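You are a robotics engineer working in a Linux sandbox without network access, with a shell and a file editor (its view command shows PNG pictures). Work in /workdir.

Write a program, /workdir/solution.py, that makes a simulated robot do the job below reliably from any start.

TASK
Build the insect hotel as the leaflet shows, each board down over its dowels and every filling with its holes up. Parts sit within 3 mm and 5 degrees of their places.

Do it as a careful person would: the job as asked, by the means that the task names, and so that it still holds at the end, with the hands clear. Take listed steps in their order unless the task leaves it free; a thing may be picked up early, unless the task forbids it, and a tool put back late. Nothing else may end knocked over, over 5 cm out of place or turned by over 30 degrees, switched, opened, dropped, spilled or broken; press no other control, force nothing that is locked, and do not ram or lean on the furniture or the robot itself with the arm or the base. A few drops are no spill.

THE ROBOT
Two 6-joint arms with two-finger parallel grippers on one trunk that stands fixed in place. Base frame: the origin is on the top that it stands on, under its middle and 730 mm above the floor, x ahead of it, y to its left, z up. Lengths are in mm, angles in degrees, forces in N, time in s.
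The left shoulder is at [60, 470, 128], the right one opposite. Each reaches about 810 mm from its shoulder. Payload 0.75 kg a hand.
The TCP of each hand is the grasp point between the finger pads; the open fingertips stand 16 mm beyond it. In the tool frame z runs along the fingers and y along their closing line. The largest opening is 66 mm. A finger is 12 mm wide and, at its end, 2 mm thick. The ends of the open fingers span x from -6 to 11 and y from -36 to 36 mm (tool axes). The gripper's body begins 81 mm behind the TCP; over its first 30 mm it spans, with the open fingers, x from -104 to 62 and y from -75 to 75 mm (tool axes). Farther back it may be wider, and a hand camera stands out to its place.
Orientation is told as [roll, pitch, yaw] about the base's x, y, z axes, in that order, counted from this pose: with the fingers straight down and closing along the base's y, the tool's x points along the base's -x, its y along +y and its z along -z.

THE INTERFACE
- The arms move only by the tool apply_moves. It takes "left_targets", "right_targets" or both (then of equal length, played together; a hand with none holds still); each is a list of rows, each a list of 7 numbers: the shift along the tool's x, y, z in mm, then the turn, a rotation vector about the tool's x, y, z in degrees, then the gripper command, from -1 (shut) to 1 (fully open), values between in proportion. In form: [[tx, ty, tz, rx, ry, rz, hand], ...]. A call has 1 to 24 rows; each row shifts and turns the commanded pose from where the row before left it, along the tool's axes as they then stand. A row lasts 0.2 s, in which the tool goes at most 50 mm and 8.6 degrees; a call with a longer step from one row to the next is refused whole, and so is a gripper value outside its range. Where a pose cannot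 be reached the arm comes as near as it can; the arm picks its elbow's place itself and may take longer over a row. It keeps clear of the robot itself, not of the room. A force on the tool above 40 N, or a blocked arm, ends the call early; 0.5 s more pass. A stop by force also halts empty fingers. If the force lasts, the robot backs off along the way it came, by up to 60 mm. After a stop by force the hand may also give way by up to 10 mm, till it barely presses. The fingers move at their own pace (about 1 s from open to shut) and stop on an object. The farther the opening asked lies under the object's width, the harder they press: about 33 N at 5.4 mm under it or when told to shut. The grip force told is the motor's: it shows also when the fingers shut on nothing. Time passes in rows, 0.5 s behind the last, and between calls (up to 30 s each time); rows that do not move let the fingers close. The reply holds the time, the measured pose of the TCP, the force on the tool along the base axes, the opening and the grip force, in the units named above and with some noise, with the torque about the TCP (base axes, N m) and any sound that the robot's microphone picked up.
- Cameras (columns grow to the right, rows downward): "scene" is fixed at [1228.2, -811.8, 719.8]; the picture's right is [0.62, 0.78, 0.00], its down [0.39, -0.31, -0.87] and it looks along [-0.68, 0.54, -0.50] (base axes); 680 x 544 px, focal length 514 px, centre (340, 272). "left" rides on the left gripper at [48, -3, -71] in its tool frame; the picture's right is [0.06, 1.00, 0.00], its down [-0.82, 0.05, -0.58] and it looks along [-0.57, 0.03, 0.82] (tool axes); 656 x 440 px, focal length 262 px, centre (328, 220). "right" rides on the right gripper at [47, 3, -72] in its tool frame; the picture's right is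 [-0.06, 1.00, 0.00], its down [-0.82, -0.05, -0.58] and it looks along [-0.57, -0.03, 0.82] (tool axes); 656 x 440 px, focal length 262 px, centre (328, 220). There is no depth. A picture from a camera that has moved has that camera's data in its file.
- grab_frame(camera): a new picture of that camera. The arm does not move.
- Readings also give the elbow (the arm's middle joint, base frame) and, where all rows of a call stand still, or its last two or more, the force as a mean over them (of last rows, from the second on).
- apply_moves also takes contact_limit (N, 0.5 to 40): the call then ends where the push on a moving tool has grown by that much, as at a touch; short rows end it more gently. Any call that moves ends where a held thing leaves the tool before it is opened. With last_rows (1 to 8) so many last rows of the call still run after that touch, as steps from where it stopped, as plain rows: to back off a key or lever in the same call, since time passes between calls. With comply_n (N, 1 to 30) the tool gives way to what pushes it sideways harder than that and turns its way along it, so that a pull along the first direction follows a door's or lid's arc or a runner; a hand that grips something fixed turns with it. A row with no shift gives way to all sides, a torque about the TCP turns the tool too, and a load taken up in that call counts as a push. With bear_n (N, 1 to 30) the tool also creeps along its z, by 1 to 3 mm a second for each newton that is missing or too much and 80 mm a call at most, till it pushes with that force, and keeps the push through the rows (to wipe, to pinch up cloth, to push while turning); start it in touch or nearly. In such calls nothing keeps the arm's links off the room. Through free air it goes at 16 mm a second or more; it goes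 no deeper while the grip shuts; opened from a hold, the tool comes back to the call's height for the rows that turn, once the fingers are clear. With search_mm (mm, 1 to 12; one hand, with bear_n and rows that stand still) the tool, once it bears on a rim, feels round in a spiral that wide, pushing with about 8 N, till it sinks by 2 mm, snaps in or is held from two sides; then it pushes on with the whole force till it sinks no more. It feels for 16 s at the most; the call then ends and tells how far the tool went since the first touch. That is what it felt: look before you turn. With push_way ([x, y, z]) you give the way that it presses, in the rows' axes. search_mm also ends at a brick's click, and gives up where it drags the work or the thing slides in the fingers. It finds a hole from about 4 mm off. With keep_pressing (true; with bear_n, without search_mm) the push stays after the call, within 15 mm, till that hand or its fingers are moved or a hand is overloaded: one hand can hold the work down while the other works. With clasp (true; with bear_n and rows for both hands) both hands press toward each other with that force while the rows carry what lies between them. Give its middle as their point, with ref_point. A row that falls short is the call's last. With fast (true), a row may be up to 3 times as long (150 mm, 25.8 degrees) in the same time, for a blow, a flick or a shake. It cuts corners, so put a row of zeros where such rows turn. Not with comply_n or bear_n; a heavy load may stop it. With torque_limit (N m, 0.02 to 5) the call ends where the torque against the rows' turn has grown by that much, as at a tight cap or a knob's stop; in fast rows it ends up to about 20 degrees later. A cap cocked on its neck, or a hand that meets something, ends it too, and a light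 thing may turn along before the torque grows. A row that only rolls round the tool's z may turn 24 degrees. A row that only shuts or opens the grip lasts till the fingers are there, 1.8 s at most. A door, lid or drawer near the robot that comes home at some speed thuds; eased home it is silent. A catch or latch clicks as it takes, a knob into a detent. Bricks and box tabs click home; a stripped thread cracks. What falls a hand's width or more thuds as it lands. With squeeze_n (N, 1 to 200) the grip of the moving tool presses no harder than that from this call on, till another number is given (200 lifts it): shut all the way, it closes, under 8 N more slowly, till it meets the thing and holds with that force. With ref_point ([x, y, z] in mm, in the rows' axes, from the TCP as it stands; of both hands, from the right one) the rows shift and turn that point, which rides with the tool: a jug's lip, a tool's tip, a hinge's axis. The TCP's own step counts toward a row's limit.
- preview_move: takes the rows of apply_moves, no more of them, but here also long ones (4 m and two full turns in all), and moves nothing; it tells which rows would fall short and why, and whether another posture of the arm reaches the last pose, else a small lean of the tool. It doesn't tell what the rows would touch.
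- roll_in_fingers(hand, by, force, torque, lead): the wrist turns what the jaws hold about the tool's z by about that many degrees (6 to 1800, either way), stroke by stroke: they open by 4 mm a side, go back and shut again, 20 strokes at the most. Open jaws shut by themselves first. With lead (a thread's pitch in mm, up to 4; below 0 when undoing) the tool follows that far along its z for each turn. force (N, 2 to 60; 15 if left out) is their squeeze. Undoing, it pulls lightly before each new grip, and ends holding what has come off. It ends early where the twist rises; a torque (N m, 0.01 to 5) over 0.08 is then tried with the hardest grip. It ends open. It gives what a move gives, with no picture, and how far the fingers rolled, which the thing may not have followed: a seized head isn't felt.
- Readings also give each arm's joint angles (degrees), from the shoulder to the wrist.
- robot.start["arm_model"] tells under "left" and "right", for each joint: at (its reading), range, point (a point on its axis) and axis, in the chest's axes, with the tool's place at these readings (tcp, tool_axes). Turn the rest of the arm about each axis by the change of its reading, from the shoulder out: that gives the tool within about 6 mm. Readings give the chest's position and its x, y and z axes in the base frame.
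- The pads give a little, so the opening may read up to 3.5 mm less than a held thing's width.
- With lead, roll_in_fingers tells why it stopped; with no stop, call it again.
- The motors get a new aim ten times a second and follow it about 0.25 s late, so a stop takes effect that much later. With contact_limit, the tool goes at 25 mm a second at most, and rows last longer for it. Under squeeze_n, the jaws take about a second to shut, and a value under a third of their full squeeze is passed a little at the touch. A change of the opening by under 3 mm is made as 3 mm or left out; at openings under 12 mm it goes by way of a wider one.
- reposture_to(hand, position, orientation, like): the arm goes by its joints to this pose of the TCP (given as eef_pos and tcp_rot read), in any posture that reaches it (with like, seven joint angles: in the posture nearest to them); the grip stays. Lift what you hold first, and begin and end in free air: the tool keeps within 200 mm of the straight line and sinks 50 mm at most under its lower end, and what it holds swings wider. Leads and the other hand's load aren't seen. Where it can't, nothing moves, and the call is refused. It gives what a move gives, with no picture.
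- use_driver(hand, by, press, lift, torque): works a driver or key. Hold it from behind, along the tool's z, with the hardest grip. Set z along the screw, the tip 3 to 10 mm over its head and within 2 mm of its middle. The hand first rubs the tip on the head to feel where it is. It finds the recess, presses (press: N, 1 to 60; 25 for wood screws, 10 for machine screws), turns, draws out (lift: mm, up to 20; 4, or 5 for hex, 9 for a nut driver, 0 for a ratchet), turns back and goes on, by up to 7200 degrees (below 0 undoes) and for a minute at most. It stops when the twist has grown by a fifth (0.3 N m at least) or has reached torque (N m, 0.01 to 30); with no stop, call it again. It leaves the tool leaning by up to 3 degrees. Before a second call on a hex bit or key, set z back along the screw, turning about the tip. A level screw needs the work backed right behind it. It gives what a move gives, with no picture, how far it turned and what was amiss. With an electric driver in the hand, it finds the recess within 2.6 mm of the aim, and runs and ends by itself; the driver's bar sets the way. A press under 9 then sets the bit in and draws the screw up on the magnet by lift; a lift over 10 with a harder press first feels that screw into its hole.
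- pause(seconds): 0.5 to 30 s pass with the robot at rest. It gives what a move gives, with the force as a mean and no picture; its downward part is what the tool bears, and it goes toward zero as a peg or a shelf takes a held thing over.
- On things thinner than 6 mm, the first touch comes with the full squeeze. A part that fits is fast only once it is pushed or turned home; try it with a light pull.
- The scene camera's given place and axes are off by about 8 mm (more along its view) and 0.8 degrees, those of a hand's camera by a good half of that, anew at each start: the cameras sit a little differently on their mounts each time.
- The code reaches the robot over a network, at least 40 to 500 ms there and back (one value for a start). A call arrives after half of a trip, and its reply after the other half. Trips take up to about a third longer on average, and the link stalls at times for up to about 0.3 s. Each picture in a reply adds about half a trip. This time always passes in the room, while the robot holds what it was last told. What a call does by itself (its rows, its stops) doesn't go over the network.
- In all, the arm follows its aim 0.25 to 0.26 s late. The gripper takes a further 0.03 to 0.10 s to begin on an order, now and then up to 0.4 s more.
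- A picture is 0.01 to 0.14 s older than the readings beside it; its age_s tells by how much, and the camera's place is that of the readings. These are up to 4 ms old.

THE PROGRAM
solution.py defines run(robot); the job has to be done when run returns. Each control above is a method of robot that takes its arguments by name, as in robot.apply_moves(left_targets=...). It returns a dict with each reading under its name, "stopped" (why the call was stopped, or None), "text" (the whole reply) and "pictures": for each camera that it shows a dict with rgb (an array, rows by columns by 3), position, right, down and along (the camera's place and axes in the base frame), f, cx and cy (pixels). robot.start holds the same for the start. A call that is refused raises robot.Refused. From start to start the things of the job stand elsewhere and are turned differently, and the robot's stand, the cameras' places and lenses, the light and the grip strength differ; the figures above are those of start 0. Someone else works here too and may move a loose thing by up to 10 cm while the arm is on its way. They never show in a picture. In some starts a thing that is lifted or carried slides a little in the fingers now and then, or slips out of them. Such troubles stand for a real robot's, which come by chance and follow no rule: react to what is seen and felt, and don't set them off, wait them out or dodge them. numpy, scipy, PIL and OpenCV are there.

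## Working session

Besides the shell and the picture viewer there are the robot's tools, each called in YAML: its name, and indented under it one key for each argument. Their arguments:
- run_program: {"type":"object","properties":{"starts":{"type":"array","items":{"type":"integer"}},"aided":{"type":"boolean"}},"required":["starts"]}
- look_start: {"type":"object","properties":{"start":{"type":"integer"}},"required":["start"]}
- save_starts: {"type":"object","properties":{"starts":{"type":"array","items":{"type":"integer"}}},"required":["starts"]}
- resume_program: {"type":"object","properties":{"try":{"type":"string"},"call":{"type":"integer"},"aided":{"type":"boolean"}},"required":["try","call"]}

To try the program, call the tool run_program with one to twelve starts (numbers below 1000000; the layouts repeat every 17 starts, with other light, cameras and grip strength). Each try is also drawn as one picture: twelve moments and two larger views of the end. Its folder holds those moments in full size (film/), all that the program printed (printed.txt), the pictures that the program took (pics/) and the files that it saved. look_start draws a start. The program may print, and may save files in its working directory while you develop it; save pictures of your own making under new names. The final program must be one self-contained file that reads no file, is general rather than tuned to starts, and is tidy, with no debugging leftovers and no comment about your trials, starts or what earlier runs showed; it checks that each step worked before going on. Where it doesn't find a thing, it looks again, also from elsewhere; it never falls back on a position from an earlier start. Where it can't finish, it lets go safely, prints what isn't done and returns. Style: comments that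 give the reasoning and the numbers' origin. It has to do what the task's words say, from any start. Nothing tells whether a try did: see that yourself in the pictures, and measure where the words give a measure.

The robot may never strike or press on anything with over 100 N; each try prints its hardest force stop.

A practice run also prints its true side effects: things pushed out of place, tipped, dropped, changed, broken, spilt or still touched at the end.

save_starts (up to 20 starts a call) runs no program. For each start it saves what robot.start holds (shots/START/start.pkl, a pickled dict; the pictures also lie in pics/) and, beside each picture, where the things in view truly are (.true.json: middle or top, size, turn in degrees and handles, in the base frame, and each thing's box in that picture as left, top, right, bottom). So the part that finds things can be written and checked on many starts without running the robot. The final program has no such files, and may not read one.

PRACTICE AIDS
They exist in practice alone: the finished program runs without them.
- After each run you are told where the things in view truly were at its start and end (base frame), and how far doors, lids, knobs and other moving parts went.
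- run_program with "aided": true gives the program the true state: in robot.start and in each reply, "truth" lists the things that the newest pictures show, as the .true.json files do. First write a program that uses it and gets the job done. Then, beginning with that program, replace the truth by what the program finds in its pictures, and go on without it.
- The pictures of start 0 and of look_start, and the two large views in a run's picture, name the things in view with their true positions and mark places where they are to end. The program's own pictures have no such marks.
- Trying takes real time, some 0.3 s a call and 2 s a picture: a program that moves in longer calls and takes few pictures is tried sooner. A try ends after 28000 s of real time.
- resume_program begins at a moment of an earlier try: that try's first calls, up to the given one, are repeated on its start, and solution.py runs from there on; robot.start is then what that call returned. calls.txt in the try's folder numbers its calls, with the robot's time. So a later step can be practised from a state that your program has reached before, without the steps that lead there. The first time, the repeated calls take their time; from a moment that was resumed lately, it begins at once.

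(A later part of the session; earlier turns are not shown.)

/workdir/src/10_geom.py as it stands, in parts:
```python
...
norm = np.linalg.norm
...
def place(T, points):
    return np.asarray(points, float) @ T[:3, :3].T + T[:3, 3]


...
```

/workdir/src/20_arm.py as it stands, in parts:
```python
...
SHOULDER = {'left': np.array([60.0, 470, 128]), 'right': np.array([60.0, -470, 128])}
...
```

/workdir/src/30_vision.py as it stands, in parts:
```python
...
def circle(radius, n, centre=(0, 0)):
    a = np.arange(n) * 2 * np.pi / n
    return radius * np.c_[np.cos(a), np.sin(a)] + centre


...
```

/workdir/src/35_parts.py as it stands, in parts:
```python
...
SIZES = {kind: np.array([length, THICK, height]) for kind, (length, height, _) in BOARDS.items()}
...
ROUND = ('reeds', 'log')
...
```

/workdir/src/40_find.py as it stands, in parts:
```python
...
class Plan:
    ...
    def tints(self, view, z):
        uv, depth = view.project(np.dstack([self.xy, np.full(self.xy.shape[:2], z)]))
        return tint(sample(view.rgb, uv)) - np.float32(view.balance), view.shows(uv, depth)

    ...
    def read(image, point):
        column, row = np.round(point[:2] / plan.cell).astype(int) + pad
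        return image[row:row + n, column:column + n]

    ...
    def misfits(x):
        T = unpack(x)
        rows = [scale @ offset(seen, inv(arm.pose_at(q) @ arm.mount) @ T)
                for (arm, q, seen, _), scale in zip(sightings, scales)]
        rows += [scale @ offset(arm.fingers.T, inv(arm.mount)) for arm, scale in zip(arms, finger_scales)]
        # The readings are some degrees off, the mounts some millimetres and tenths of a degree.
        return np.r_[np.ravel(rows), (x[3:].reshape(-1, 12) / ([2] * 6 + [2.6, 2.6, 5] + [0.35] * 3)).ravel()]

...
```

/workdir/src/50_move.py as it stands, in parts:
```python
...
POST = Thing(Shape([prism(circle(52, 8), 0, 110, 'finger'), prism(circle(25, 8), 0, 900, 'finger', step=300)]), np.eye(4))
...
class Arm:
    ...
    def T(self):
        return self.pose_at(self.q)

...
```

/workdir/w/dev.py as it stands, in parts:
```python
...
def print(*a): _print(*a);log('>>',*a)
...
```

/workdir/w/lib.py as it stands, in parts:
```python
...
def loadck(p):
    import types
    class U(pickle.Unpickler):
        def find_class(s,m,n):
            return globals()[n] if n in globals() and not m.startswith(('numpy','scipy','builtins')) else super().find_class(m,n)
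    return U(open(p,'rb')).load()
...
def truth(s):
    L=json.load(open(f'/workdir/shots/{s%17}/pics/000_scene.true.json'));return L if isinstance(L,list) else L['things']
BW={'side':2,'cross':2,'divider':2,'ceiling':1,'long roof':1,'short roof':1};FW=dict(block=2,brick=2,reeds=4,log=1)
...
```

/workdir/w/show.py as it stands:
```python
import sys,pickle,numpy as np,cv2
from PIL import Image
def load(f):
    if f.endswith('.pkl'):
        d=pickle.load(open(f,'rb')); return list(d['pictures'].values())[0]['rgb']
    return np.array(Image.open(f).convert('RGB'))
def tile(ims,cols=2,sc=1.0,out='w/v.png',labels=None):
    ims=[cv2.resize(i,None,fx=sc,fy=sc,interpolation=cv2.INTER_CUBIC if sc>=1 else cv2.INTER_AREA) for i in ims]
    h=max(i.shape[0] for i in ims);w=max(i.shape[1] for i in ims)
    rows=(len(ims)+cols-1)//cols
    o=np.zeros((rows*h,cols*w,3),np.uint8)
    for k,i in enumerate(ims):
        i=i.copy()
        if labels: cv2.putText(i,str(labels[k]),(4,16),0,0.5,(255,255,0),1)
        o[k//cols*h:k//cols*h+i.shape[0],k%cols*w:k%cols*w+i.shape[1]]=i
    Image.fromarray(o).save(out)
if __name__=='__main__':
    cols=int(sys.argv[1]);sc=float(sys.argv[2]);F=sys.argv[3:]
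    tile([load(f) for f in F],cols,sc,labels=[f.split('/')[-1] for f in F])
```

run_program:
  starts: [0,1,2,3,4,6,7,8]
  aided: true

```text
start 0: the program ran to its end; ended at 274 s after 64 calls; force stops 0; side effects: none; picture: runs/014_start0/film.png
truly, at the start (base frame, mm): hotel back board middle [498.0, 23.0, 12.0], turned -178.0 degrees; hotel side board middle [574.0, -310.0, 37.0], turned 88.0 degrees; hotel side board middle [407.0, -306.0, 37.0], turned 88.0 degrees; hotel cross board middle [490.0, -308.0, 37.0], turned 88.0 degrees; hotel cross board middle [658.0, -312.0, 37.0], turned 88.0 degrees; hotel divider middle [596.0, -179.0, 37.0], turned 88.0 degrees; hotel divider middle [486.0, -176.0, 37.0], turned 88.0 degrees; hotel ceiling board middle [532.0, -309.0, 37.0], turned 88.0 degrees; long roof board middle [449.0, -307.0, 41.0], turned 88.0 degrees; short roof board middle [616.0, -311.0, 41.0], turned 88.0 degrees; drilled nest block middle [592.0, 225.0, 34.0], turned 143.0 degrees; drilled nest block middle [543.0, 420.0, 34.0], turned -45.0 degrees; clay nest brick middle [513.0, 322.0, 34.0], turned -79.0 degrees; clay nest brick middle [687.0, 423.0, 13.0], turned -86.0 degrees; reed bundle middle [399.0, 432.0, 34.0], turned 131.0 degrees; reed bundle middle [509.0, 209.0, 34.0], turned 33.0 degrees
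truly, at the end (base frame, mm): hotel back board middle [498.0, 23.0, 12.0], turned -178.0 degrees; hotel side board middle [574.0, -310.0, 37.0], turned 88.0 degrees; hotel side board middle [407.0, -306.0, 37.0], turned 88.0 degrees; hotel cross board middle [490.0, -308.0, 37.0], turned 88.0 degrees; hotel cross board middle [658.0, -312.0, 37.0], turned 88.0 degrees; hotel divider middle [596.0, -179.0, 37.0], turned 88.0 degrees; hotel divider middle [486.0, -176.0, 37.0], turned 88.0 degrees; hotel ceiling board middle [532.0, -309.0, 37.0], turned 88.0 degrees; long roof board middle [449.0, -307.0, 41.0], turned 88.0 degrees; short roof board middle [616.0, -311.0, 41.0], turned 88.0 degrees; drilled nest block middle [592.0, 225.0, 34.0], turned 143.0 degrees; drilled nest block middle [543.0, 420.0, 34.0], turned -45.0 degrees; clay nest brick middle [513.0, 322.0, 34.0], turned -79.0 degrees; clay nest brick middle [687.0, 423.0, 13.0], turned -86.0 degrees; reed bundle middle [399.0, 432.0, 34.0], turned 131.0 degrees; reed bundle middle [509.0, 209.0, 34.0], turned 33.0 degrees
17 [34, 50, 63]

start 1: the program ran to its end; ended at 138 s after 52 calls; force stops 0; side effects: none; picture: runs/014_start1/film.png
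truly, at the start (base frame, mm): hotel back board middle [515.0, -78.0, 12.0], turned 85.0 degrees; hotel side board middle [573.0, -426.0, 37.0], turned 88.0 degrees; hotel side board middle [405.0, -420.0, 37.0], turned 88.0 degrees; hotel cross board middle [489.0, -423.0, 37.0], turned 88.0 degrees; hotel cross board middle [657.0, -429.0, 37.0], turned 88.0 degrees; hotel divider middle [596.0, -294.0, 37.0], turned 88.0 degrees; hotel divider middle [486.0, -290.0, 37.0], turned 88.0 degrees; hotel ceiling board middle [531.0, -424.0, 37.0], turned 88.0 degrees; long roof board middle [447.0, -421.0, 41.0], turned 88.0 degrees; short roof board middle [615.0, -427.0, 41.0], turned 88.0 degrees; drilled nest block middle [538.0, 75.0, 31.0], turned 101.0 degrees; drilled nest block middle [542.0, 331.0, 34.0], turned 97.0 degrees; clay nest brick middle [646.0, 347.0, 34.0], turned -156.0 degrees; clay nest brick middle [623.0, 264.0, 34.0], turned 150.0 degrees; reed bundle middle [352.0, 261.0, 13.0], turned -83.0 degrees; reed bundle middle [546.0, 160.0, 34.0], turned -97.0 degrees
truly, at the end (base frame, mm): hotel back board middle [515.0, -78.0, 12.0], turned 85.0 degrees; hotel side board middle [573.0, -426.0, 37.0], turned 88.0 degrees; hotel side board middle [405.0, -420.0, 37.0], turned 88.0 degrees; hotel cross board middle [489.0, -423.0, 37.0], turned 88.0 degrees; hotel cross board middle [657.0, -429.0, 37.0], turned 88.0 degrees; hotel divider middle [596.0, -294.0, 37.0], turned 88.0 degrees; hotel divider middle [486.0, -290.0, 37.0], turned 88.0 degrees; hotel ceiling board middle [531.0, -424.0, 37.0], turned 88.0 degrees; long roof board middle [447.0, -421.0, 41.0], turned 88.0 degrees; short roof board middle [615.0, -427.0, 41.0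], turned 88.0 degrees; drilled nest block middle [538.0, 75.0, 31.0], turned 101.0 degrees; drilled nest block middle [542.0, 331.0, 34.0], turned 97.0 degrees; clay nest brick middle [646.0, 347.0, 34.0], turned -156.0 degrees; clay nest brick middle [623.0, 264.0, 34.0], turned 150.0 degrees; reed bundle middle [352.0, 261.0, 13.0], turned -83.0 degrees; reed bundle middle [546.0, 160.0, 34.0], turned -97.0 degrees
18 [34, 42, 51]

start 2: the program ran to its end; ended at 131 s after 48 calls; force stops 0; side effects: none; picture: runs/014_start2/film.png
truly, at the start (base frame, mm): hotel back board middle [369.0, 51.0, 12.0], turned -49.0 degrees; hotel side board middle [198.0, -256.0, 37.0], turned 39.0 degrees; hotel side board middle [92.0, -126.0, 37.0], turned 39.0 degrees; hotel cross board middle [145.0, -191.0, 37.0], turned 39.0 degrees; hotel cross board middle [251.0, -321.0, 37.0], turned 39.0 degrees; hotel divider middle [312.0, -187.0, 37.0], turned 39.0 degrees; hotel divider middle [242.0, -101.0, 37.0], turned 39.0 degrees; hotel ceiling board middle [171.0, -224.0, 37.0], turned 39.0 degrees; long roof board middle [118.0, -159.0, 41.0], turned 39.0 degrees; short roof board middle [225.0, -289.0, 41.0], turned 39.0 degrees; drilled nest block middle [664.0, 65.0, 31.0], turned 88.0 degrees; drilled nest block middle [684.0, 277.0, 34.0], turned 162.0 degrees; clay nest brick middle [722.0, 216.0, 34.0], turned 46.0 degrees; clay nest brick middle [546.0, 301.0, 34.0], turned 130.0 degrees; reed bundle middle [686.0, 165.0, 34.0], turned -79.0 degrees; reed bundle middle [563.0, 16.0, 25.0], turned 170.0 degrees
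truly, at the end (base frame, mm): hotel back board middle [369.0, 51.0, 12.0], turned -49.0 degrees; hotel side board middle [198.0, -256.0, 37.0], turned 39.0 degrees; hotel side board middle [92.0, -126.0, 37.0], turned 39.0 degrees; hotel cross board middle [145.0, -191.0, 37.0], turned 39.0 degrees; hotel cross board middle [251.0, -321.0, 37.0], turned 39.0 degrees; hotel divider middle [312.0, -187.0, 37.0], turned 39.0 degrees; hotel divider middle [242.0, -101.0, 37.0], turned 39.0 degrees; hotel ceiling board middle [171.0, -224.0, 37.0], turned 39.0 degrees; long roof board middle [118.0, -159.0, 41.0], turned 39.0 degrees; short roof board middle [225.0, -289.0, 41.0], turned 39.0 degrees; drilled nest block middle [664.0, 65.0, 31.0], turned 88.0 degrees; drilled nest block middle [684.0, 277.0, 34.0], turned 162.0 degrees; clay nest brick middle [722.0, 216.0, 34.0], turned 46.0 degrees; clay nest brick middle [546.0, 301.0, 34.0], turned 130.0 degrees; reed bundle middle [686.0, 165.0, 34.0], turned -79.0 degrees; reed bundle middle [563.0, 16.0, 25.0], turned 170.0 degrees
18 [30, 38, 47]

start 3: the program ran to its end; ended at 131 s after 55 calls; force stops 0; side effects: none; picture: runs/014_start3/film.png
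truly, at the start (base frame, mm): hotel back board middle [509.0, -101.0, 12.0], turned 96.0 degrees; hotel side board middle [574.0, -427.0, 37.0], turned 88.0 degrees; hotel side board middle [406.0, -421.0, 37.0], turned 88.0 degrees; hotel cross board middle [490.0, -424.0, 37.0], turned 88.0 degrees; hotel cross board middle [658.0, -429.0, 37.0], turned 88.0 degrees; hotel divider middle [596.0, -295.0, 37.0], turned 88.0 degrees; hotel divider middle [486.0, -292.0, 37.0], turned 88.0 degrees; hotel ceiling board middle [532.0, -425.0, 37.0], turned 88.0 degrees; long roof board middle [448.0, -423.0, 41.0], turned 88.0 degrees; short roof board middle [616.0, -428.0, 41.0], turned 88.0 degrees; drilled nest block middle [621.0, 166.0, 34.0], turned 113.0 degrees; drilled nest block middle [470.0, 309.0, 34.0], turned 149.0 degrees; clay nest brick middle [619.0, 324.0, 34.0], turned 30.0 degrees; clay nest brick middle [397.0, 231.0, 34.0], turned 98.0 degrees; reed bundle middle [686.0, 246.0, 13.0], turned 87.0 degrees; reed bundle middle [554.0, 76.0, 25.0], turned 149.0 degrees
truly, at the end (base frame, mm): hotel back board middle [509.0, -101.0, 12.0], turned 96.0 degrees; hotel side board middle [574.0, -427.0, 37.0], turned 88.0 degrees; hotel side board middle [406.0, -421.0, 37.0], turned 88.0 degrees; hotel cross board middle [490.0, -424.0, 37.0], turned 88.0 degrees; hotel cross board middle [658.0, -429.0, 37.0], turned 88.0 degrees; hotel divider middle [596.0, -295.0, 37.0], turned 88.0 degrees; hotel divider middle [486.0, -292.0, 37.0], turned 88.0 degrees; hotel ceiling board middle [532.0, -425.0, 37.0], turned 88.0 degrees; long roof board middle [448.0, -423.0, 41.0], turned 88.0 degrees; short roof board middle [616.0, -428.0, 41.0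], turned 88.0 degrees; drilled nest block middle [621.0, 166.0, 34.0], turned 113.0 degrees; drilled nest block middle [470.0, 309.0, 34.0], turned 149.0 degrees; clay nest brick middle [619.0, 324.0, 34.0], turned 30.0 degrees; clay nest brick middle [397.0, 231.0, 34.0], turned 98.0 degrees; reed bundle middle [686.0, 246.0, 13.0], turned 87.0 degrees; reed bundle middle [554.0, 76.0, 25.0], turned 149.0 degrees
18 [35, 43, 54]

start 4: the program ran to its end; ended at 144 s after 54 calls; force stops 0; side effects: none; picture: runs/014_start4/film.png
truly, at the start (base frame, mm): hotel back board middle [403.0, -2.0, 12.0], turned -29.0 degrees; hotel side board middle [179.0, -266.0, 37.0], turned 43.0 degrees; hotel side board middle [65.0, -144.0, 37.0], turned 43.0 degrees; hotel cross board middle [122.0, -205.0, 37.0], turned 43.0 degrees; hotel cross board middle [237.0, -327.0, 37.0], turned 43.0 degrees; hotel divider middle [288.0, -189.0, 37.0], turned 43.0 degrees; hotel divider middle [213.0, -109.0, 37.0], turned 43.0 degrees; hotel ceiling board middle [151.0, -235.0, 37.0], turned 43.0 degrees; long roof board middle [93.0, -174.0, 41.0], turned 43.0 degrees; short roof board middle [208.0, -297.0, 41.0], turned 43.0 degrees; drilled nest block middle [657.0, 74.0, 34.0], turned -133.0 degrees; drilled nest block middle [674.0, 321.0, 34.0], turned -83.0 degrees; clay nest brick middle [715.0, 226.0, 34.0], turned -70.0 degrees; clay nest brick middle [574.0, 317.0, 34.0], turned -96.0 degrees; reed bundle middle [704.0, 140.0, 34.0], turned -177.0 degrees; reed bundle middle [541.0, 163.0, 34.0], turned -175.0 degrees
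truly, at the end (base frame, mm): hotel back board middle [403.0, -2.0, 12.0], turned -29.0 degrees; hotel side board middle [179.0, -266.0, 37.0], turned 43.0 degrees; hotel side board middle [65.0, -144.0, 37.0], turned 43.0 degrees; hotel cross board middle [122.0, -205.0, 37.0], turned 43.0 degrees; hotel cross board middle [237.0, -327.0, 37.0], turned 43.0 degrees; hotel divider middle [288.0, -189.0, 37.0], turned 43.0 degrees; hotel divider middle [213.0, -109.0, 37.0], turned 43.0 degrees; hotel ceiling board middle [151.0, -235.0, 37.0], turned 43.0 degrees; long roof board middle [93.0, -174.0, 41.0], turned 43.0 degrees; short roof board middle [208.0, -297.0, 41.0], turned 43.0 degrees; drilled nest block middle [657.0, 74.0, 34.0], turned -133.0 degrees; drilled nest block middle [674.0, 321.0, 34.0], turned -83.0 degrees; clay nest brick middle [715.0, 226.0, 34.0], turned -70.0 degrees; clay nest brick middle [574.0, 317.0, 34.0], turned -96.0 degrees; reed bundle middle [704.0, 140.0, 34.0], turned -177.0 degrees; reed bundle middle [541.0, 163.0, 34.0], turned -175.0 degrees
18 [34, 44, 53]

start 6: the program ran to its end; ended at 202 s after 61 calls; force stops 0; side effects: none; picture: runs/014_start6/film.png
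truly, at the start (base frame, mm): hotel back board middle [537.0, -46.0, 12.0], turned 93.0 degrees; hotel side board middle [612.0, -358.0, 37.0], turned 89.0 degrees; hotel side board middle [444.0, -354.0, 37.0], turned 89.0 degrees; hotel cross board middle [528.0, -356.0, 37.0], turned 89.0 degrees; hotel cross board middle [696.0, -360.0, 37.0], turned 89.0 degrees; hotel divider middle [633.0, -226.0, 37.0], turned 89.0 degrees; hotel divider middle [523.0, -224.0, 37.0], turned 89.0 degrees; hotel ceiling board middle [570.0, -357.0, 37.0], turned 89.0 degrees; long roof board middle [486.0, -355.0, 41.0], turned 89.0 degrees; short roof board middle [654.0, -359.0, 41.0], turned 89.0 degrees; drilled nest block middle [705.0, 124.0, 30.0], turned 108.0 degrees; drilled nest block middle [624.0, 388.0, 34.0], turned 143.0 degrees; clay nest brick middle [495.0, 387.0, 34.0], turned -155.0 degrees; clay nest brick middle [490.0, 262.0, 34.0], turned 126.0 degrees; reed bundle middle [408.0, 360.0, 13.0], turned -94.0 degrees; reed bundle middle [563.0, 105.0, 25.0], turned -142.0 degrees
truly, at the end (base frame, mm): hotel back board middle [537.0, -46.0, 12.0], turned 93.0 degrees; hotel side board middle [612.0, -358.0, 37.0], turned 89.0 degrees; hotel side board middle [444.0, -354.0, 37.0], turned 89.0 degrees; hotel cross board middle [528.0, -356.0, 37.0], turned 89.0 degrees; hotel cross board middle [696.0, -360.0, 37.0], turned 89.0 degrees; hotel divider middle [633.0, -226.0, 37.0], turned 89.0 degrees; hotel divider middle [523.0, -224.0, 37.0], turned 89.0 degrees; hotel ceiling board middle [570.0, -357.0, 37.0], turned 89.0 degrees; long roof board middle [486.0, -355.0, 41.0], turned 89.0 degrees; short roof board middle [654.0, -359.0,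 41.0], turned 89.0 degrees; drilled nest block middle [705.0, 124.0, 30.0], turned 108.0 degrees; drilled nest block middle [624.0, 388.0, 34.0], turned 143.0 degrees; clay nest brick middle [495.0, 387.0, 34.0], turned -155.0 degrees; clay nest brick middle [490.0, 262.0, 34.0], turned 126.0 degrees; reed bundle middle [408.0, 360.0, 13.0], turned -94.0 degrees; reed bundle middle [563.0, 105.0, 25.0], turned -142.0 degrees
17 [35, 43, 60]

start 7: the program ran to its end; ended at 125 s after 52 calls; force stops 0; side effects: none; picture: runs/014_start7/film.png
truly, at the start (base frame, mm): hotel back board middle [333.0, 17.0, 12.0], turned 38.0 degrees; hotel side board middle [188.0, -271.0, 37.0], turned 47.0 degrees; hotel side board middle [65.0, -156.0, 37.0], turned 47.0 degrees; hotel cross board middle [126.0, -214.0, 37.0], turned 47.0 degrees; hotel cross board middle [249.0, -328.0, 37.0], turned 47.0 degrees; hotel divider middle [291.0, -187.0, 37.0], turned 47.0 degrees; hotel divider middle [211.0, -112.0, 37.0], turned 47.0 degrees; hotel ceiling board middle [157.0, -242.0, 37.0], turned 47.0 degrees; long roof board middle [96.0, -185.0, 41.0], turned 47.0 degrees; short roof board middle [218.0, -300.0, 41.0], turned 47.0 degrees; drilled nest block middle [579.0, 16.0, 30.0], turned -137.0 degrees; drilled nest block middle [640.0, 292.0, 34.0], turned 114.0 degrees; clay nest brick middle [481.0, 320.0, 25.0], turned -137.0 degrees; clay nest brick middle [564.0, 254.0, 34.0], turned -135.0 degrees; reed bundle middle [660.0, 153.0, 34.0], turned 48.0 degrees; reed bundle middle [515.0, 184.0, 34.0], turned 133.0 degrees
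truly, at the end (base frame, mm): hotel back board middle [333.0, 17.0, 12.0], turned 38.0 degrees; hotel side board middle [188.0, -271.0, 37.0], turned 47.0 degrees; hotel side board middle [65.0, -156.0, 37.0], turned 47.0 degrees; hotel cross board middle [126.0, -214.0, 37.0], turned 47.0 degrees; hotel cross board middle [249.0, -328.0, 37.0], turned 47.0 degrees; hotel divider middle [291.0, -187.0, 37.0], turned 47.0 degrees; hotel divider middle [211.0, -112.0, 37.0], turned 47.0 degrees; hotel ceiling board middle [157.0, -242.0, 37.0], turned 47.0 degrees; long roof board middle [96.0, -185.0, 41.0], turned 47.0 degrees; short roof board middle [218.0, -300.0, 41.0], turned 47.0 degrees; drilled nest block middle [579.0, 16.0, 30.0], turned -137.0 degrees; drilled nest block middle [640.0, 292.0, 34.0], turned 114.0 degrees; clay nest brick middle [481.0, 320.0, 25.0], turned -137.0 degrees; clay nest brick middle [564.0, 254.0, 34.0], turned -135.0 degrees; reed bundle middle [660.0, 153.0, 34.0], turned 48.0 degrees; reed bundle middle [515.0, 184.0, 34.0], turned 133.0 degrees
18 [34, 42, 51]

start 8: the program ran to its end; ended at 138 s after 50 calls; force stops 0; side effects: none; picture: runs/014_start8/film.png
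truly, at the start (base frame, mm): hotel back board middle [377.0, -12.0, 12.0], turned 27.0 degrees; hotel side board middle [179.0, -278.0, 37.0], turned 44.0 degrees; hotel side board middle [63.0, -156.0, 37.0], turned 44.0 degrees; hotel cross board middle [121.0, -217.0, 37.0], turned 44.0 degrees; hotel cross board middle [237.0, -339.0, 37.0], turned 44.0 degrees; hotel divider middle [287.0, -200.0, 37.0], turned 44.0 degrees; hotel divider middle [211.0, -120.0, 37.0], turned 44.0 degrees; hotel ceiling board middle [150.0, -248.0, 37.0], turned 44.0 degrees; long roof board middle [92.0, -187.0, 41.0], turned 44.0 degrees; short roof board middle [208.0, -309.0, 41.0], turned 44.0 degrees; drilled nest block middle [575.0, 59.0, 34.0], turned 56.0 degrees; drilled nest block middle [652.0, 284.0, 34.0], turned 51.0 degrees; clay nest brick middle [743.0, 243.0, 34.0], turned -109.0 degrees; clay nest brick middle [528.0, 279.0, 34.0], turned 47.0 degrees; reed bundle middle [626.0, 157.0, 34.0], turned 134.0 degrees; reed bundle middle [476.0, 97.0, 13.0], turned 130.0 degrees
truly, at the end (base frame, mm): hotel back board middle [377.0, -12.0, 12.0], turned 27.0 degrees; hotel side board middle [179.0, -278.0, 37.0], turned 44.0 degrees; hotel side board middle [63.0, -156.0, 37.0], turned 44.0 degrees; hotel cross board middle [121.0, -217.0, 37.0], turned 44.0 degrees; hotel cross board middle [237.0, -339.0, 37.0], turned 44.0 degrees; hotel divider middle [287.0, -200.0, 37.0], turned 44.0 degrees; hotel divider middle [211.0, -120.0, 37.0], turned 44.0 degrees; hotel ceiling board middle [150.0, -248.0, 37.0], turned 44.0 degrees; long roof board middle [92.0, -187.0, 41.0], turned 44.0 degrees; short roof board middle [208.0, -309.0, 41.0], turned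 44.0 degrees; drilled nest block middle [575.0, 59.0, 34.0], turned 56.0 degrees; drilled nest block middle [652.0, 284.0, 34.0], turned 51.0 degrees; clay nest brick middle [743.0, 243.0, 34.0], turned -109.0 degrees; clay nest brick middle [528.0, 279.0, 34.0], turned 47.0 degrees; reed bundle middle [626.0, 157.0, 34.0], turned 134.0 degrees; reed bundle middle [476.0, 97.0, 13.0], turned 130.0 degrees
18 [32, 40, 49]
```

run_program:
  starts: [9,10,11,12,13,14,15,16]
  aided: true

```text
start 9: the program ran to its end; ended at 248 s after 60 calls; force stops 0; side effects: none; picture: runs/015_start9/film.png
truly, at the start (base frame, mm): hotel back board middle [510.0, -11.0, 12.0], turned 90.0 degrees; hotel side board middle [621.0, -346.0, 37.0], turned 94.0 degrees; hotel side board middle [453.0, -357.0, 37.0], turned 94.0 degrees; hotel cross board middle [537.0, -351.0, 37.0], turned 94.0 degrees; hotel cross board middle [705.0, -341.0, 37.0], turned 94.0 degrees; hotel divider middle [631.0, -213.0, 37.0], turned 94.0 degrees; hotel divider middle [521.0, -220.0, 37.0], turned 94.0 degrees; hotel ceiling board middle [579.0, -349.0, 37.0], turned 94.0 degrees; long roof board middle [495.0, -354.0, 41.0], turned 94.0 degrees; short roof board middle [663.0, -344.0, 41.0], turned 94.0 degrees; drilled nest block middle [683.0, 157.0, 34.0], turned -96.0 degrees; drilled nest block middle [556.0, 370.0, 34.0], turned 19.0 degrees; clay nest brick middle [479.0, 389.0, 34.0], turned 60.0 degrees; clay nest brick middle [428.0, 261.0, 32.0], turned 23.0 degrees; reed bundle middle [658.0, 275.0, 34.0], turned 93.0 degrees; reed bundle middle [594.0, 211.0, 34.0], turned -53.0 degrees
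truly, at the end (base frame, mm): hotel back board middle [510.0, -11.0, 12.0], turned 90.0 degrees; hotel side board middle [621.0, -346.0, 37.0], turned 94.0 degrees; hotel side board middle [453.0, -357.0, 37.0], turned 94.0 degrees; hotel cross board middle [537.0, -351.0, 37.0], turned 94.0 degrees; hotel cross board middle [705.0, -341.0, 37.0], turned 94.0 degrees; hotel divider middle [631.0, -213.0, 37.0], turned 94.0 degrees; hotel divider middle [521.0, -220.0, 37.0], turned 94.0 degrees; hotel ceiling board middle [579.0, -349.0, 37.0], turned 94.0 degrees; long roof board middle [495.0, -354.0, 41.0], turned 94.0 degrees; short roof board middle [663.0, -344.0, 41.0], turned 94.0 degrees; drilled nest block middle [683.0, 157.0, 34.0], turned -96.0 degrees; drilled nest block middle [556.0, 370.0, 34.0], turned 19.0 degrees; clay nest brick middle [479.0, 389.0, 34.0], turned 60.0 degrees; clay nest brick middle [428.0, 261.0, 32.0], turned 23.0 degrees; reed bundle middle [658.0, 275.0, 34.0], turned 93.0 degrees; reed bundle middle [594.0, 211.0, 34.0], turned -53.0 degrees
18 [34, 50, 59]

start 10: the program ran to its end; ended at 243 s after 60 calls; force stops 0; side effects: none; picture: runs/015_start10/film.png
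truly, at the start (base frame, mm): hotel back board middle [581.0, -27.0, 12.0], turned 62.0 degrees; hotel side board middle [621.0, -368.0, 37.0], turned 93.0 degrees; hotel side board middle [453.0, -376.0, 37.0], turned 93.0 degrees; hotel cross board middle [537.0, -372.0, 37.0], turned 93.0 degrees; hotel cross board middle [705.0, -363.0, 37.0], turned 93.0 degrees; hotel divider middle [632.0, -235.0, 37.0], turned 93.0 degrees; hotel divider middle [522.0, -240.0, 37.0], turned 93.0 degrees; hotel ceiling board middle [579.0, -370.0, 37.0], turned 93.0 degrees; long roof board middle [495.0, -374.0, 41.0], turned 93.0 degrees; short roof board middle [663.0, -365.0, 41.0], turned 93.0 degrees; drilled nest block middle [558.0, 215.0, 34.0], turned 103.0 degrees; drilled nest block middle [570.0, 363.0, 34.0], turned 94.0 degrees; clay nest brick middle [681.0, 351.0, 34.0], turned -66.0 degrees; clay nest brick middle [421.0, 282.0, 30.0], turned 169.0 degrees; reed bundle middle [472.0, 328.0, 34.0], turned 84.0 degrees; reed bundle middle [729.0, 181.0, 25.0], turned 141.0 degrees
truly, at the end (base frame, mm): hotel back board middle [581.0, -27.0, 12.0], turned 62.0 degrees; hotel side board middle [621.0, -368.0, 37.0], turned 93.0 degrees; hotel side board middle [453.0, -376.0, 37.0], turned 93.0 degrees; hotel cross board middle [537.0, -372.0, 37.0], turned 93.0 degrees; hotel cross board middle [705.0, -363.0, 37.0], turned 93.0 degrees; hotel divider middle [632.0, -235.0, 37.0], turned 93.0 degrees; hotel divider middle [522.0, -240.0, 37.0], turned 93.0 degrees; hotel ceiling board middle [579.0, -370.0, 37.0], turned 93.0 degrees; long roof board middle [495.0, -374.0, 41.0], turned 93.0 degrees; short roof board middle [663.0, -365.0, 41.0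], turned 93.0 degrees; drilled nest block middle [558.0, 215.0, 34.0], turned 103.0 degrees; drilled nest block middle [570.0, 363.0, 34.0], turned 94.0 degrees; clay nest brick middle [681.0, 351.0, 34.0], turned -66.0 degrees; clay nest brick middle [421.0, 282.0, 30.0], turned 169.0 degrees; reed bundle middle [472.0, 328.0, 34.0], turned 84.0 degrees; reed bundle middle [729.0, 181.0, 25.0], turned 141.0 degrees
17 [34, 50, 59]

start 11: the program ran to its end; ended at 133 s after 52 calls; force stops 0; side effects: none; picture: runs/015_start11/film.png
truly, at the start (base frame, mm): hotel back board middle [401.0, -26.0, 12.0], turned 50.0 degrees; hotel side board middle [198.0, -255.0, 37.0], turned 44.0 degrees; hotel side board middle [81.0, -134.0, 37.0], turned 44.0 degrees; hotel cross board middle [140.0, -195.0, 37.0], turned 44.0 degrees; hotel cross board middle [256.0, -315.0, 37.0], turned 44.0 degrees; hotel divider middle [305.0, -176.0, 37.0], turned 44.0 degrees; hotel divider middle [229.0, -97.0, 37.0], turned 44.0 degrees; hotel ceiling board middle [169.0, -225.0, 37.0], turned 44.0 degrees; long roof board middle [110.0, -165.0, 41.0], turned 44.0 degrees; short roof board middle [227.0, -285.0, 41.0], turned 44.0 degrees; drilled nest block middle [619.0, 121.0, 34.0], turned 114.0 degrees; drilled nest block middle [662.0, 277.0, 34.0], turned 91.0 degrees; clay nest brick middle [722.0, 229.0, 34.0], turned 48.0 degrees; clay nest brick middle [495.0, 320.0, 32.0], turned -69.0 degrees; reed bundle middle [730.0, 135.0, 13.0], turned -133.0 degrees; reed bundle middle [534.0, 125.0, 34.0], turned 153.0 degrees
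truly, at the end (base frame, mm): hotel back board middle [401.0, -26.0, 12.0], turned 50.0 degrees; hotel side board middle [198.0, -255.0, 37.0], turned 44.0 degrees; hotel side board middle [81.0, -134.0, 37.0], turned 44.0 degrees; hotel cross board middle [140.0, -195.0, 37.0], turned 44.0 degrees; hotel cross board middle [256.0, -315.0, 37.0], turned 44.0 degrees; hotel divider middle [305.0, -176.0, 37.0], turned 44.0 degrees; hotel divider middle [229.0, -97.0, 37.0], turned 44.0 degrees; hotel ceiling board middle [169.0, -225.0, 37.0], turned 44.0 degrees; long roof board middle [110.0, -165.0, 41.0], turned 44.0 degrees; short roof board middle [227.0, -285.0, 41.0], turned 44.0 degrees; drilled nest block middle [619.0, 121.0, 34.0], turned 114.0 degrees; drilled nest block middle [662.0, 277.0, 34.0], turned 91.0 degrees; clay nest brick middle [722.0, 229.0, 34.0], turned 48.0 degrees; clay nest brick middle [495.0, 320.0, 32.0], turned -69.0 degrees; reed bundle middle [730.0, 135.0, 13.0], turned -133.0 degrees; reed bundle middle [534.0, 125.0, 34.0], turned 153.0 degrees
19 [34, 42, 51]

start 12: the program ran to its end; ended at 138 s after 54 calls; force stops 0; side effects: none; picture: runs/015_start12/film.png
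truly, at the start (base frame, mm): hotel back board middle [523.0, -50.0, 12.0], turned 85.0 degrees; hotel side board middle [613.0, -353.0, 37.0], turned 91.0 degrees; hotel side board middle [445.0, -356.0, 37.0], turned 91.0 degrees; hotel cross board middle [529.0, -354.0, 37.0], turned 91.0 degrees; hotel cross board middle [697.0, -351.0, 37.0], turned 91.0 degrees; hotel divider middle [629.0, -221.0, 37.0], turned 91.0 degrees; hotel divider middle [519.0, -222.0, 37.0], turned 91.0 degrees; hotel ceiling board middle [571.0, -354.0, 37.0], turned 91.0 degrees; long roof board middle [487.0, -355.0, 41.0], turned 91.0 degrees; short roof board middle [655.0, -352.0, 41.0], turned 91.0 degrees; drilled nest block middle [529.0, 167.0, 34.0], turned -13.0 degrees; drilled nest block middle [542.0, 382.0, 34.0], turned -51.0 degrees; clay nest brick middle [678.0, 260.0, 34.0], turned 44.0 degrees; clay nest brick middle [471.0, 300.0, 34.0], turned 62.0 degrees; reed bundle middle [612.0, 399.0, 34.0], turned 150.0 degrees; reed bundle middle [728.0, 135.0, 25.0], turned -78.0 degrees
truly, at the end (base frame, mm): hotel back board middle [523.0, -50.0, 12.0], turned 85.0 degrees; hotel side board middle [613.0, -353.0, 37.0], turned 91.0 degrees; hotel side board middle [445.0, -356.0, 37.0], turned 91.0 degrees; hotel cross board middle [529.0, -354.0, 37.0], turned 91.0 degrees; hotel cross board middle [697.0, -351.0, 37.0], turned 91.0 degrees; hotel divider middle [629.0, -221.0, 37.0], turned 91.0 degrees; hotel divider middle [519.0, -222.0, 37.0], turned 91.0 degrees; hotel ceiling board middle [571.0, -354.0, 37.0], turned 91.0 degrees; long roof board middle [487.0, -355.0, 41.0], turned 91.0 degrees; short roof board middle [655.0, -352.0, 41.0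], turned 91.0 degrees; drilled nest block middle [529.0, 167.0, 34.0], turned -13.0 degrees; drilled nest block middle [542.0, 382.0, 34.0], turned -51.0 degrees; clay nest brick middle [678.0, 260.0, 34.0], turned 44.0 degrees; clay nest brick middle [471.0, 300.0, 34.0], turned 62.0 degrees; reed bundle middle [612.0, 399.0, 34.0], turned 150.0 degrees; reed bundle middle [728.0, 135.0, 25.0], turned -78.0 degrees
18 [34, 42, 53]

start 13: the program ran to its end; ended at 177 s after 54 calls; force stops 0; side effects: none; picture: runs/015_start13/film.png
truly, at the start (base frame, mm): hotel back board middle [355.0, 24.0, 12.0], turned 39.0 degrees; hotel side board middle [165.0, -275.0, 37.0], turned 44.0 degrees; hotel side board middle [47.0, -155.0, 37.0], turned 44.0 degrees; hotel cross board middle [106.0, -215.0, 37.0], turned 44.0 degrees; hotel cross board middle [224.0, -335.0, 37.0], turned 44.0 degrees; hotel divider middle [271.0, -195.0, 37.0], turned 44.0 degrees; hotel divider middle [194.0, -117.0, 37.0], turned 44.0 degrees; hotel ceiling board middle [135.0, -245.0, 37.0], turned 44.0 degrees; long roof board middle [76.0, -185.0, 41.0], turned 44.0 degrees; short roof board middle [194.0, -305.0, 41.0], turned 44.0 degrees; drilled nest block middle [582.0, 27.0, 32.0], turned 104.0 degrees; drilled nest block middle [663.0, 322.0, 34.0], turned 78.0 degrees; clay nest brick middle [713.0, 192.0, 34.0], turned 124.0 degrees; clay nest brick middle [518.0, 301.0, 34.0], turned 136.0 degrees; reed bundle middle [693.0, 85.0, 13.0], turned 45.0 degrees; reed bundle middle [513.0, 168.0, 34.0], turned -43.0 degrees
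truly, at the end (base frame, mm): hotel back board middle [355.0, 24.0, 12.0], turned 39.0 degrees; hotel side board middle [165.0, -275.0, 37.0], turned 44.0 degrees; hotel side board middle [47.0, -155.0, 37.0], turned 44.0 degrees; hotel cross board middle [106.0, -215.0, 37.0], turned 44.0 degrees; hotel cross board middle [224.0, -335.0, 37.0], turned 44.0 degrees; hotel divider middle [271.0, -195.0, 37.0], turned 44.0 degrees; hotel divider middle [194.0, -117.0, 37.0], turned 44.0 degrees; hotel ceiling board middle [135.0, -245.0, 37.0], turned 44.0 degrees; long roof board middle [76.0, -185.0, 41.0], turned 44.0 degrees; short roof board middle [194.0, -305.0, 41.0], turned 44.0 degrees; drilled nest block middle [582.0, 27.0, 32.0], turned 104.0 degrees; drilled nest block middle [663.0, 322.0, 34.0], turned 78.0 degrees; clay nest brick middle [713.0, 192.0, 34.0], turned 124.0 degrees; clay nest brick middle [518.0, 301.0, 34.0], turned 136.0 degrees; reed bundle middle [693.0, 85.0, 13.0], turned 45.0 degrees; reed bundle middle [513.0, 168.0, 34.0], turned -43.0 degrees
18 [30, 40, 53]

start 14: the program ran to its end; ended at 142 s after 56 calls; force stops 0; side effects: none; picture: runs/015_start14/film.png
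truly, at the start (base frame, mm): hotel back board middle [604.0, 32.0, 12.0], turned 7.0 degrees; hotel side board middle [572.0, -297.0, 37.0], turned 95.0 degrees; hotel side board middle [405.0, -312.0, 37.0], turned 95.0 degrees; hotel cross board middle [489.0, -305.0, 37.0], turned 95.0 degrees; hotel cross board middle [656.0, -290.0, 37.0], turned 95.0 degrees; hotel divider middle [579.0, -164.0, 37.0], turned 95.0 degrees; hotel divider middle [469.0, -174.0, 37.0], turned 95.0 degrees; hotel ceiling board middle [531.0, -301.0, 37.0], turned 95.0 degrees; long roof board middle [447.0, -308.0, 41.0], turned 95.0 degrees; short roof board middle [614.0, -294.0, 41.0], turned 95.0 degrees; drilled nest block middle [676.0, 338.0, 30.0], turned 176.0 degrees; drilled nest block middle [520.0, 413.0, 34.0], turned 94.0 degrees; clay nest brick middle [649.0, 464.0, 32.0], turned 83.0 degrees; clay nest brick middle [429.0, 353.0, 34.0], turned -144.0 degrees; reed bundle middle [454.0, 451.0, 34.0], turned -64.0 degrees; reed bundle middle [675.0, 256.0, 25.0], turned 163.0 degrees
truly, at the end (base frame, mm): hotel back board middle [604.0, 32.0, 12.0], turned 7.0 degrees; hotel side board middle [572.0, -297.0, 37.0], turned 95.0 degrees; hotel side board middle [405.0, -312.0, 37.0], turned 95.0 degrees; hotel cross board middle [489.0, -305.0, 37.0], turned 95.0 degrees; hotel cross board middle [656.0, -290.0, 37.0], turned 95.0 degrees; hotel divider middle [579.0, -164.0, 37.0], turned 95.0 degrees; hotel divider middle [469.0, -174.0, 37.0], turned 95.0 degrees; hotel ceiling board middle [531.0, -301.0, 37.0], turned 95.0 degrees; long roof board middle [447.0, -308.0, 41.0], turned 95.0 degrees; short roof board middle [614.0, -294.0, 41.0],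 turned 95.0 degrees; drilled nest block middle [676.0, 338.0, 30.0], turned 176.0 degrees; drilled nest block middle [520.0, 413.0, 34.0], turned 94.0 degrees; clay nest brick middle [649.0, 464.0, 32.0], turned 83.0 degrees; clay nest brick middle [429.0, 353.0, 34.0], turned -144.0 degrees; reed bundle middle [454.0, 451.0, 34.0], turned -64.0 degrees; reed bundle middle [675.0, 256.0, 25.0], turned 163.0 degrees
18 [38, 46, 55]

start 15: the program ran to its end; ended at 141 s after 54 calls; force stops 0; side effects: none; picture: runs/015_start15/film.png
truly, at the start (base frame, mm): hotel back board middle [542.0, 34.0, 12.0], turned -9.0 degrees; hotel side board middle [575.0, -319.0, 37.0], turned 93.0 degrees; hotel side board middle [408.0, -329.0, 37.0], turned 93.0 degrees; hotel cross board middle [491.0, -324.0, 37.0], turned 93.0 degrees; hotel cross board middle [659.0, -314.0, 37.0], turned 93.0 degrees; hotel divider middle [586.0, -186.0, 37.0], turned 93.0 degrees; hotel divider middle [476.0, -193.0, 37.0], turned 93.0 degrees; hotel ceiling board middle [533.0, -322.0, 37.0], turned 93.0 degrees; long roof board middle [450.0, -326.0, 41.0], turned 93.0 degrees; short roof board middle [617.0, -317.0, 41.0], turned 93.0 degrees; drilled nest block middle [608.0, 259.0, 34.0], turned -3.0 degrees; drilled nest block middle [617.0, 373.0, 34.0], turned 15.0 degrees; clay nest brick middle [380.0, 296.0, 32.0], turned -40.0 degrees; clay nest brick middle [448.0, 493.0, 13.0], turned 1.0 degrees; reed bundle middle [357.0, 470.0, 13.0], turned -98.0 degrees; reed bundle middle [520.0, 237.0, 34.0], turned 89.0 degrees
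truly, at the end (base frame, mm): hotel back board middle [542.0, 34.0, 12.0], turned -9.0 degrees; hotel side board middle [575.0, -319.0, 37.0], turned 93.0 degrees; hotel side board middle [408.0, -329.0, 37.0], turned 93.0 degrees; hotel cross board middle [491.0, -324.0, 37.0], turned 93.0 degrees; hotel cross board middle [659.0, -314.0, 37.0], turned 93.0 degrees; hotel divider middle [586.0, -186.0, 37.0], turned 93.0 degrees; hotel divider middle [476.0, -193.0, 37.0], turned 93.0 degrees; hotel ceiling board middle [533.0, -322.0, 37.0], turned 93.0 degrees; long roof board middle [450.0, -326.0, 41.0], turned 93.0 degrees; short roof board middle [617.0, -317.0, 41.0], turned 93.0 degrees; drilled nest block middle [608.0, 259.0, 34.0], turned -3.0 degrees; drilled nest block middle [617.0, 373.0, 34.0], turned 15.0 degrees; clay nest brick middle [380.0, 296.0, 32.0], turned -40.0 degrees; clay nest brick middle [448.0, 493.0, 13.0], turned 1.0 degrees; reed bundle middle [357.0, 470.0, 13.0], turned -98.0 degrees; reed bundle middle [520.0, 237.0, 34.0], turned 89.0 degrees
18 [34, 42, 53]

start 16: the program ran to its end; ended at 164 s after 56 calls; force stops 0; side effects: none; picture: runs/015_start16/film.png
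truly, at the start (base frame, mm): hotel back board middle [461.0, -55.0, 12.0], turned 88.0 degrees; hotel side board middle [573.0, -388.0, 37.0], turned 86.0 degrees; hotel side board middle [405.0, -376.0, 37.0], turned 86.0 degrees; hotel cross board middle [489.0, -382.0, 37.0], turned 86.0 degrees; hotel cross board middle [657.0, -394.0, 37.0], turned 86.0 degrees; hotel divider middle [600.0, -257.0, 37.0], turned 86.0 degrees; hotel divider middle [490.0, -250.0, 37.0], turned 86.0 degrees; hotel ceiling board middle [531.0, -385.0, 37.0], turned 86.0 degrees; long roof board middle [447.0, -379.0, 41.0], turned 86.0 degrees; short roof board middle [615.0, -391.0, 41.0], turned 86.0 degrees; drilled nest block middle [611.0, 83.0, 32.0], turned 9.0 degrees; drilled nest block middle [546.0, 230.0, 34.0], turned -90.0 degrees; clay nest brick middle [633.0, 285.0, 34.0], turned -43.0 degrees; clay nest brick middle [499.0, 312.0, 34.0], turned 84.0 degrees; reed bundle middle [608.0, 225.0, 34.0], turned 93.0 degrees; reed bundle middle [686.0, 148.0, 13.0], turned -94.0 degrees
truly, at the end (base frame, mm): hotel back board middle [461.0, -55.0, 12.0], turned 88.0 degrees; hotel side board middle [573.0, -388.0, 37.0], turned 86.0 degrees; hotel side board middle [405.0, -376.0, 37.0], turned 86.0 degrees; hotel cross board middle [489.0, -382.0, 37.0], turned 86.0 degrees; hotel cross board middle [657.0, -394.0, 37.0], turned 86.0 degrees; hotel divider middle [600.0, -257.0, 37.0], turned 86.0 degrees; hotel divider middle [490.0, -250.0, 37.0], turned 86.0 degrees; hotel ceiling board middle [531.0, -385.0, 37.0], turned 86.0 degrees; long roof board middle [447.0, -379.0, 41.0], turned 86.0 degrees; short roof board middle [615.0, -391.0, 41.0],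 turned 86.0 degrees; drilled nest block middle [611.0, 83.0, 32.0], turned 9.0 degrees; drilled nest block middle [546.0, 230.0, 34.0], turned -90.0 degrees; clay nest brick middle [633.0, 285.0, 34.0], turned -43.0 degrees; clay nest brick middle [499.0, 312.0, 34.0], turned 84.0 degrees; reed bundle middle [608.0, 225.0, 34.0], turned 93.0 degrees; reed bundle middle [686.0, 148.0, 13.0], turned -94.0 degrees
18 [36, 46, 55]
```

```bash
cd /workdir; cat >> w/lib.py <<'E'
LAY=[0,1,2,3,4,6,7,8,9,10,11,12,13,14,15,16]
def rundir(s): return f"/workdir/runs/{'014' if s<9 else '015'}_start{s}"
def layout(s): return loadck(sorted(glob.glob(rundir(s)+'/ck*.pk'))[-1])
def topdown(job,extra=(),sc=0.36):
    im=np.full((int(900*sc),int(1150*sc),3),235,'u1');px=lambda p:(np.c_[575-p[:,1],800-p[:,0]]*sc).round().astype('i4')
    col=lambda t:tuple(int(c) for c in (lambda g:(np.exp(g+t[0]),np.exp(g),np.exp(g-t[1])))(t[2]/0.3))
    for t in [*job.mats,job.leaflet,POST,job.hotel,*job.loose]:
        if t:
          for so in t.shape.solids: h=cv2.convexHull(px(place(t.T,so.points)));cv2.fillConvexPoly(im,h,col(so.tints[np.argmax(so.planes[:,2])]));cv2.polylines(im,[h],True,(0,0,0))
    for P,c in extra: cv2.polylines(im,[px(np.array(P))],True,c)
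    for sh in SHOULDER.values(): cv2.circle(im,tuple(px(sh[None])[0]),int(100*sc),(0,0,0));cv2.circle(im,tuple(px(sh[None])[0]),int(575*sc),(150,150,255))
    return im
E
cat > w/t8.py <<'E'
exec(open('/workdir/w/lib.py').read())
from collections import Counter
ims=[]
for s in LAY:
    job=layout(s);c=Counter(t.kind for t in job.loose);W={**BW,**FW};L=truth(s)
    miss={k:c[k]-n for k,n in W.items() if c[k]!=n};bad=[]
    for t in job.loose:
        cc=place(t.T,SIZES[t.kind][2]/2*Z);m=min(L,key=lambda l:norm(l['centre']-cc));tl=np.degrees(np.arccos(t.T[2,2]))
        if norm(cc-m['centre'])<25:
            if t.kind.rstrip('s') not in m['name'] or abs(tl-m['tilt'])>7: bad.append((t.kind,m['name'],int(tl),m['tilt']))
        elif t.kind not in ROUND or (7<tl<80 or tl>100): bad.append((t.kind,cc.round().tolist(),int(tl)))
    print(s,miss,bad,'hot',(place(job.hotel.T,[0,44.8,12])-L[0]['centre']).round()[:2],'mis',job.misfits.std().round(1),len(job.sightings),[round(min(t.score[1] for t in job.loose),2)],[np.ptp(m.shape.foot,axis=0)[:2].round().tolist() for m in job.mats])
    ims.append(topdown(job))
show.tile(ims,4,0.9,labels=LAY)
E
python3 w/t8.py
```

```text
0 {'cross': -1} [] hot [9. 0.] mis 0.9 14 [0.72] [[258.0, 289.0], [256.0, 260.0]]
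1 {} [] hot [-2.  4.] mis 0.6 14 [0.63] [[255.0, 285.0], [254.0, 256.0]]
2 {} [] hot [-7.  4.] mis 1.1 12 [0.65] [[258.0, 287.0], [258.0, 259.0]]
3 {} [] hot [-8. -0.] mis 1.0 14 [0.64] [[257.0, 287.0], [254.0, 256.0]]
4 {} [] hot [ 5. -0.] mis 0.9 14 [0.81] [[258.0, 285.0], [259.0, 255.0]]
6 {'reeds': -1} [] hot [5. 4.] mis 0.5 14 [0.66] [[256.0, 287.0], [256.0, 257.0]]
7 {} [] hot [-5. -2.] mis 1.1 14 [0.81] [[256.0, 285.0], [259.0, 258.0]]
8 {} [('brick', 'clay nest brick', 178, 0)] hot [4. 2.] mis 0.9 12 [0.73] [[256.0, 286.0], [257.0, 255.0]]
9 {'side': 1, 'cross': -1} [('side', [564.0, -124.0, -6.0], 87)] hot [4. 2.] mis 0.8 14 [0.6] [[286.0, 257.0], [254.0, 256.0]]
10 {'cross': -1} [] hot [ 5. -3.] mis 0.8 14 [0.62] [[290.0, 258.0], [256.0, 256.0]]
11 {'divider': 1} [('divider', [353.0, -126.0, -3.0], 91)] hot [ 1. -1.] mis 1.0 14 [0.63] [[130.0, 285.0], [257.0, 258.0]]
12 {} [] hot [-4.  0.] mis 0.7 14 [0.65] [[286.0, 257.0], [254.0, 258.0]]
13 {} [('side', [67.0, -52.0, -7.0], 96)] hot [-5.  4.] mis 0.9 12 [0.67] [[257.0, 286.0], [257.0, 259.0]]
14 {} [] hot [ 3. -5.] mis 0.8 14 [0.63] [[286.0, 256.0], [256.0, 256.0]]
15 {} [] hot [ 1. -8.] mis 0.7 14 [0.6] [[286.0, 256.0], [256.0, 258.0]]
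16 {} [] hot [-7.  1.] mis 0.7 13 [0.75] [[256.0, 286.0], [256.0, 256.0]]
```

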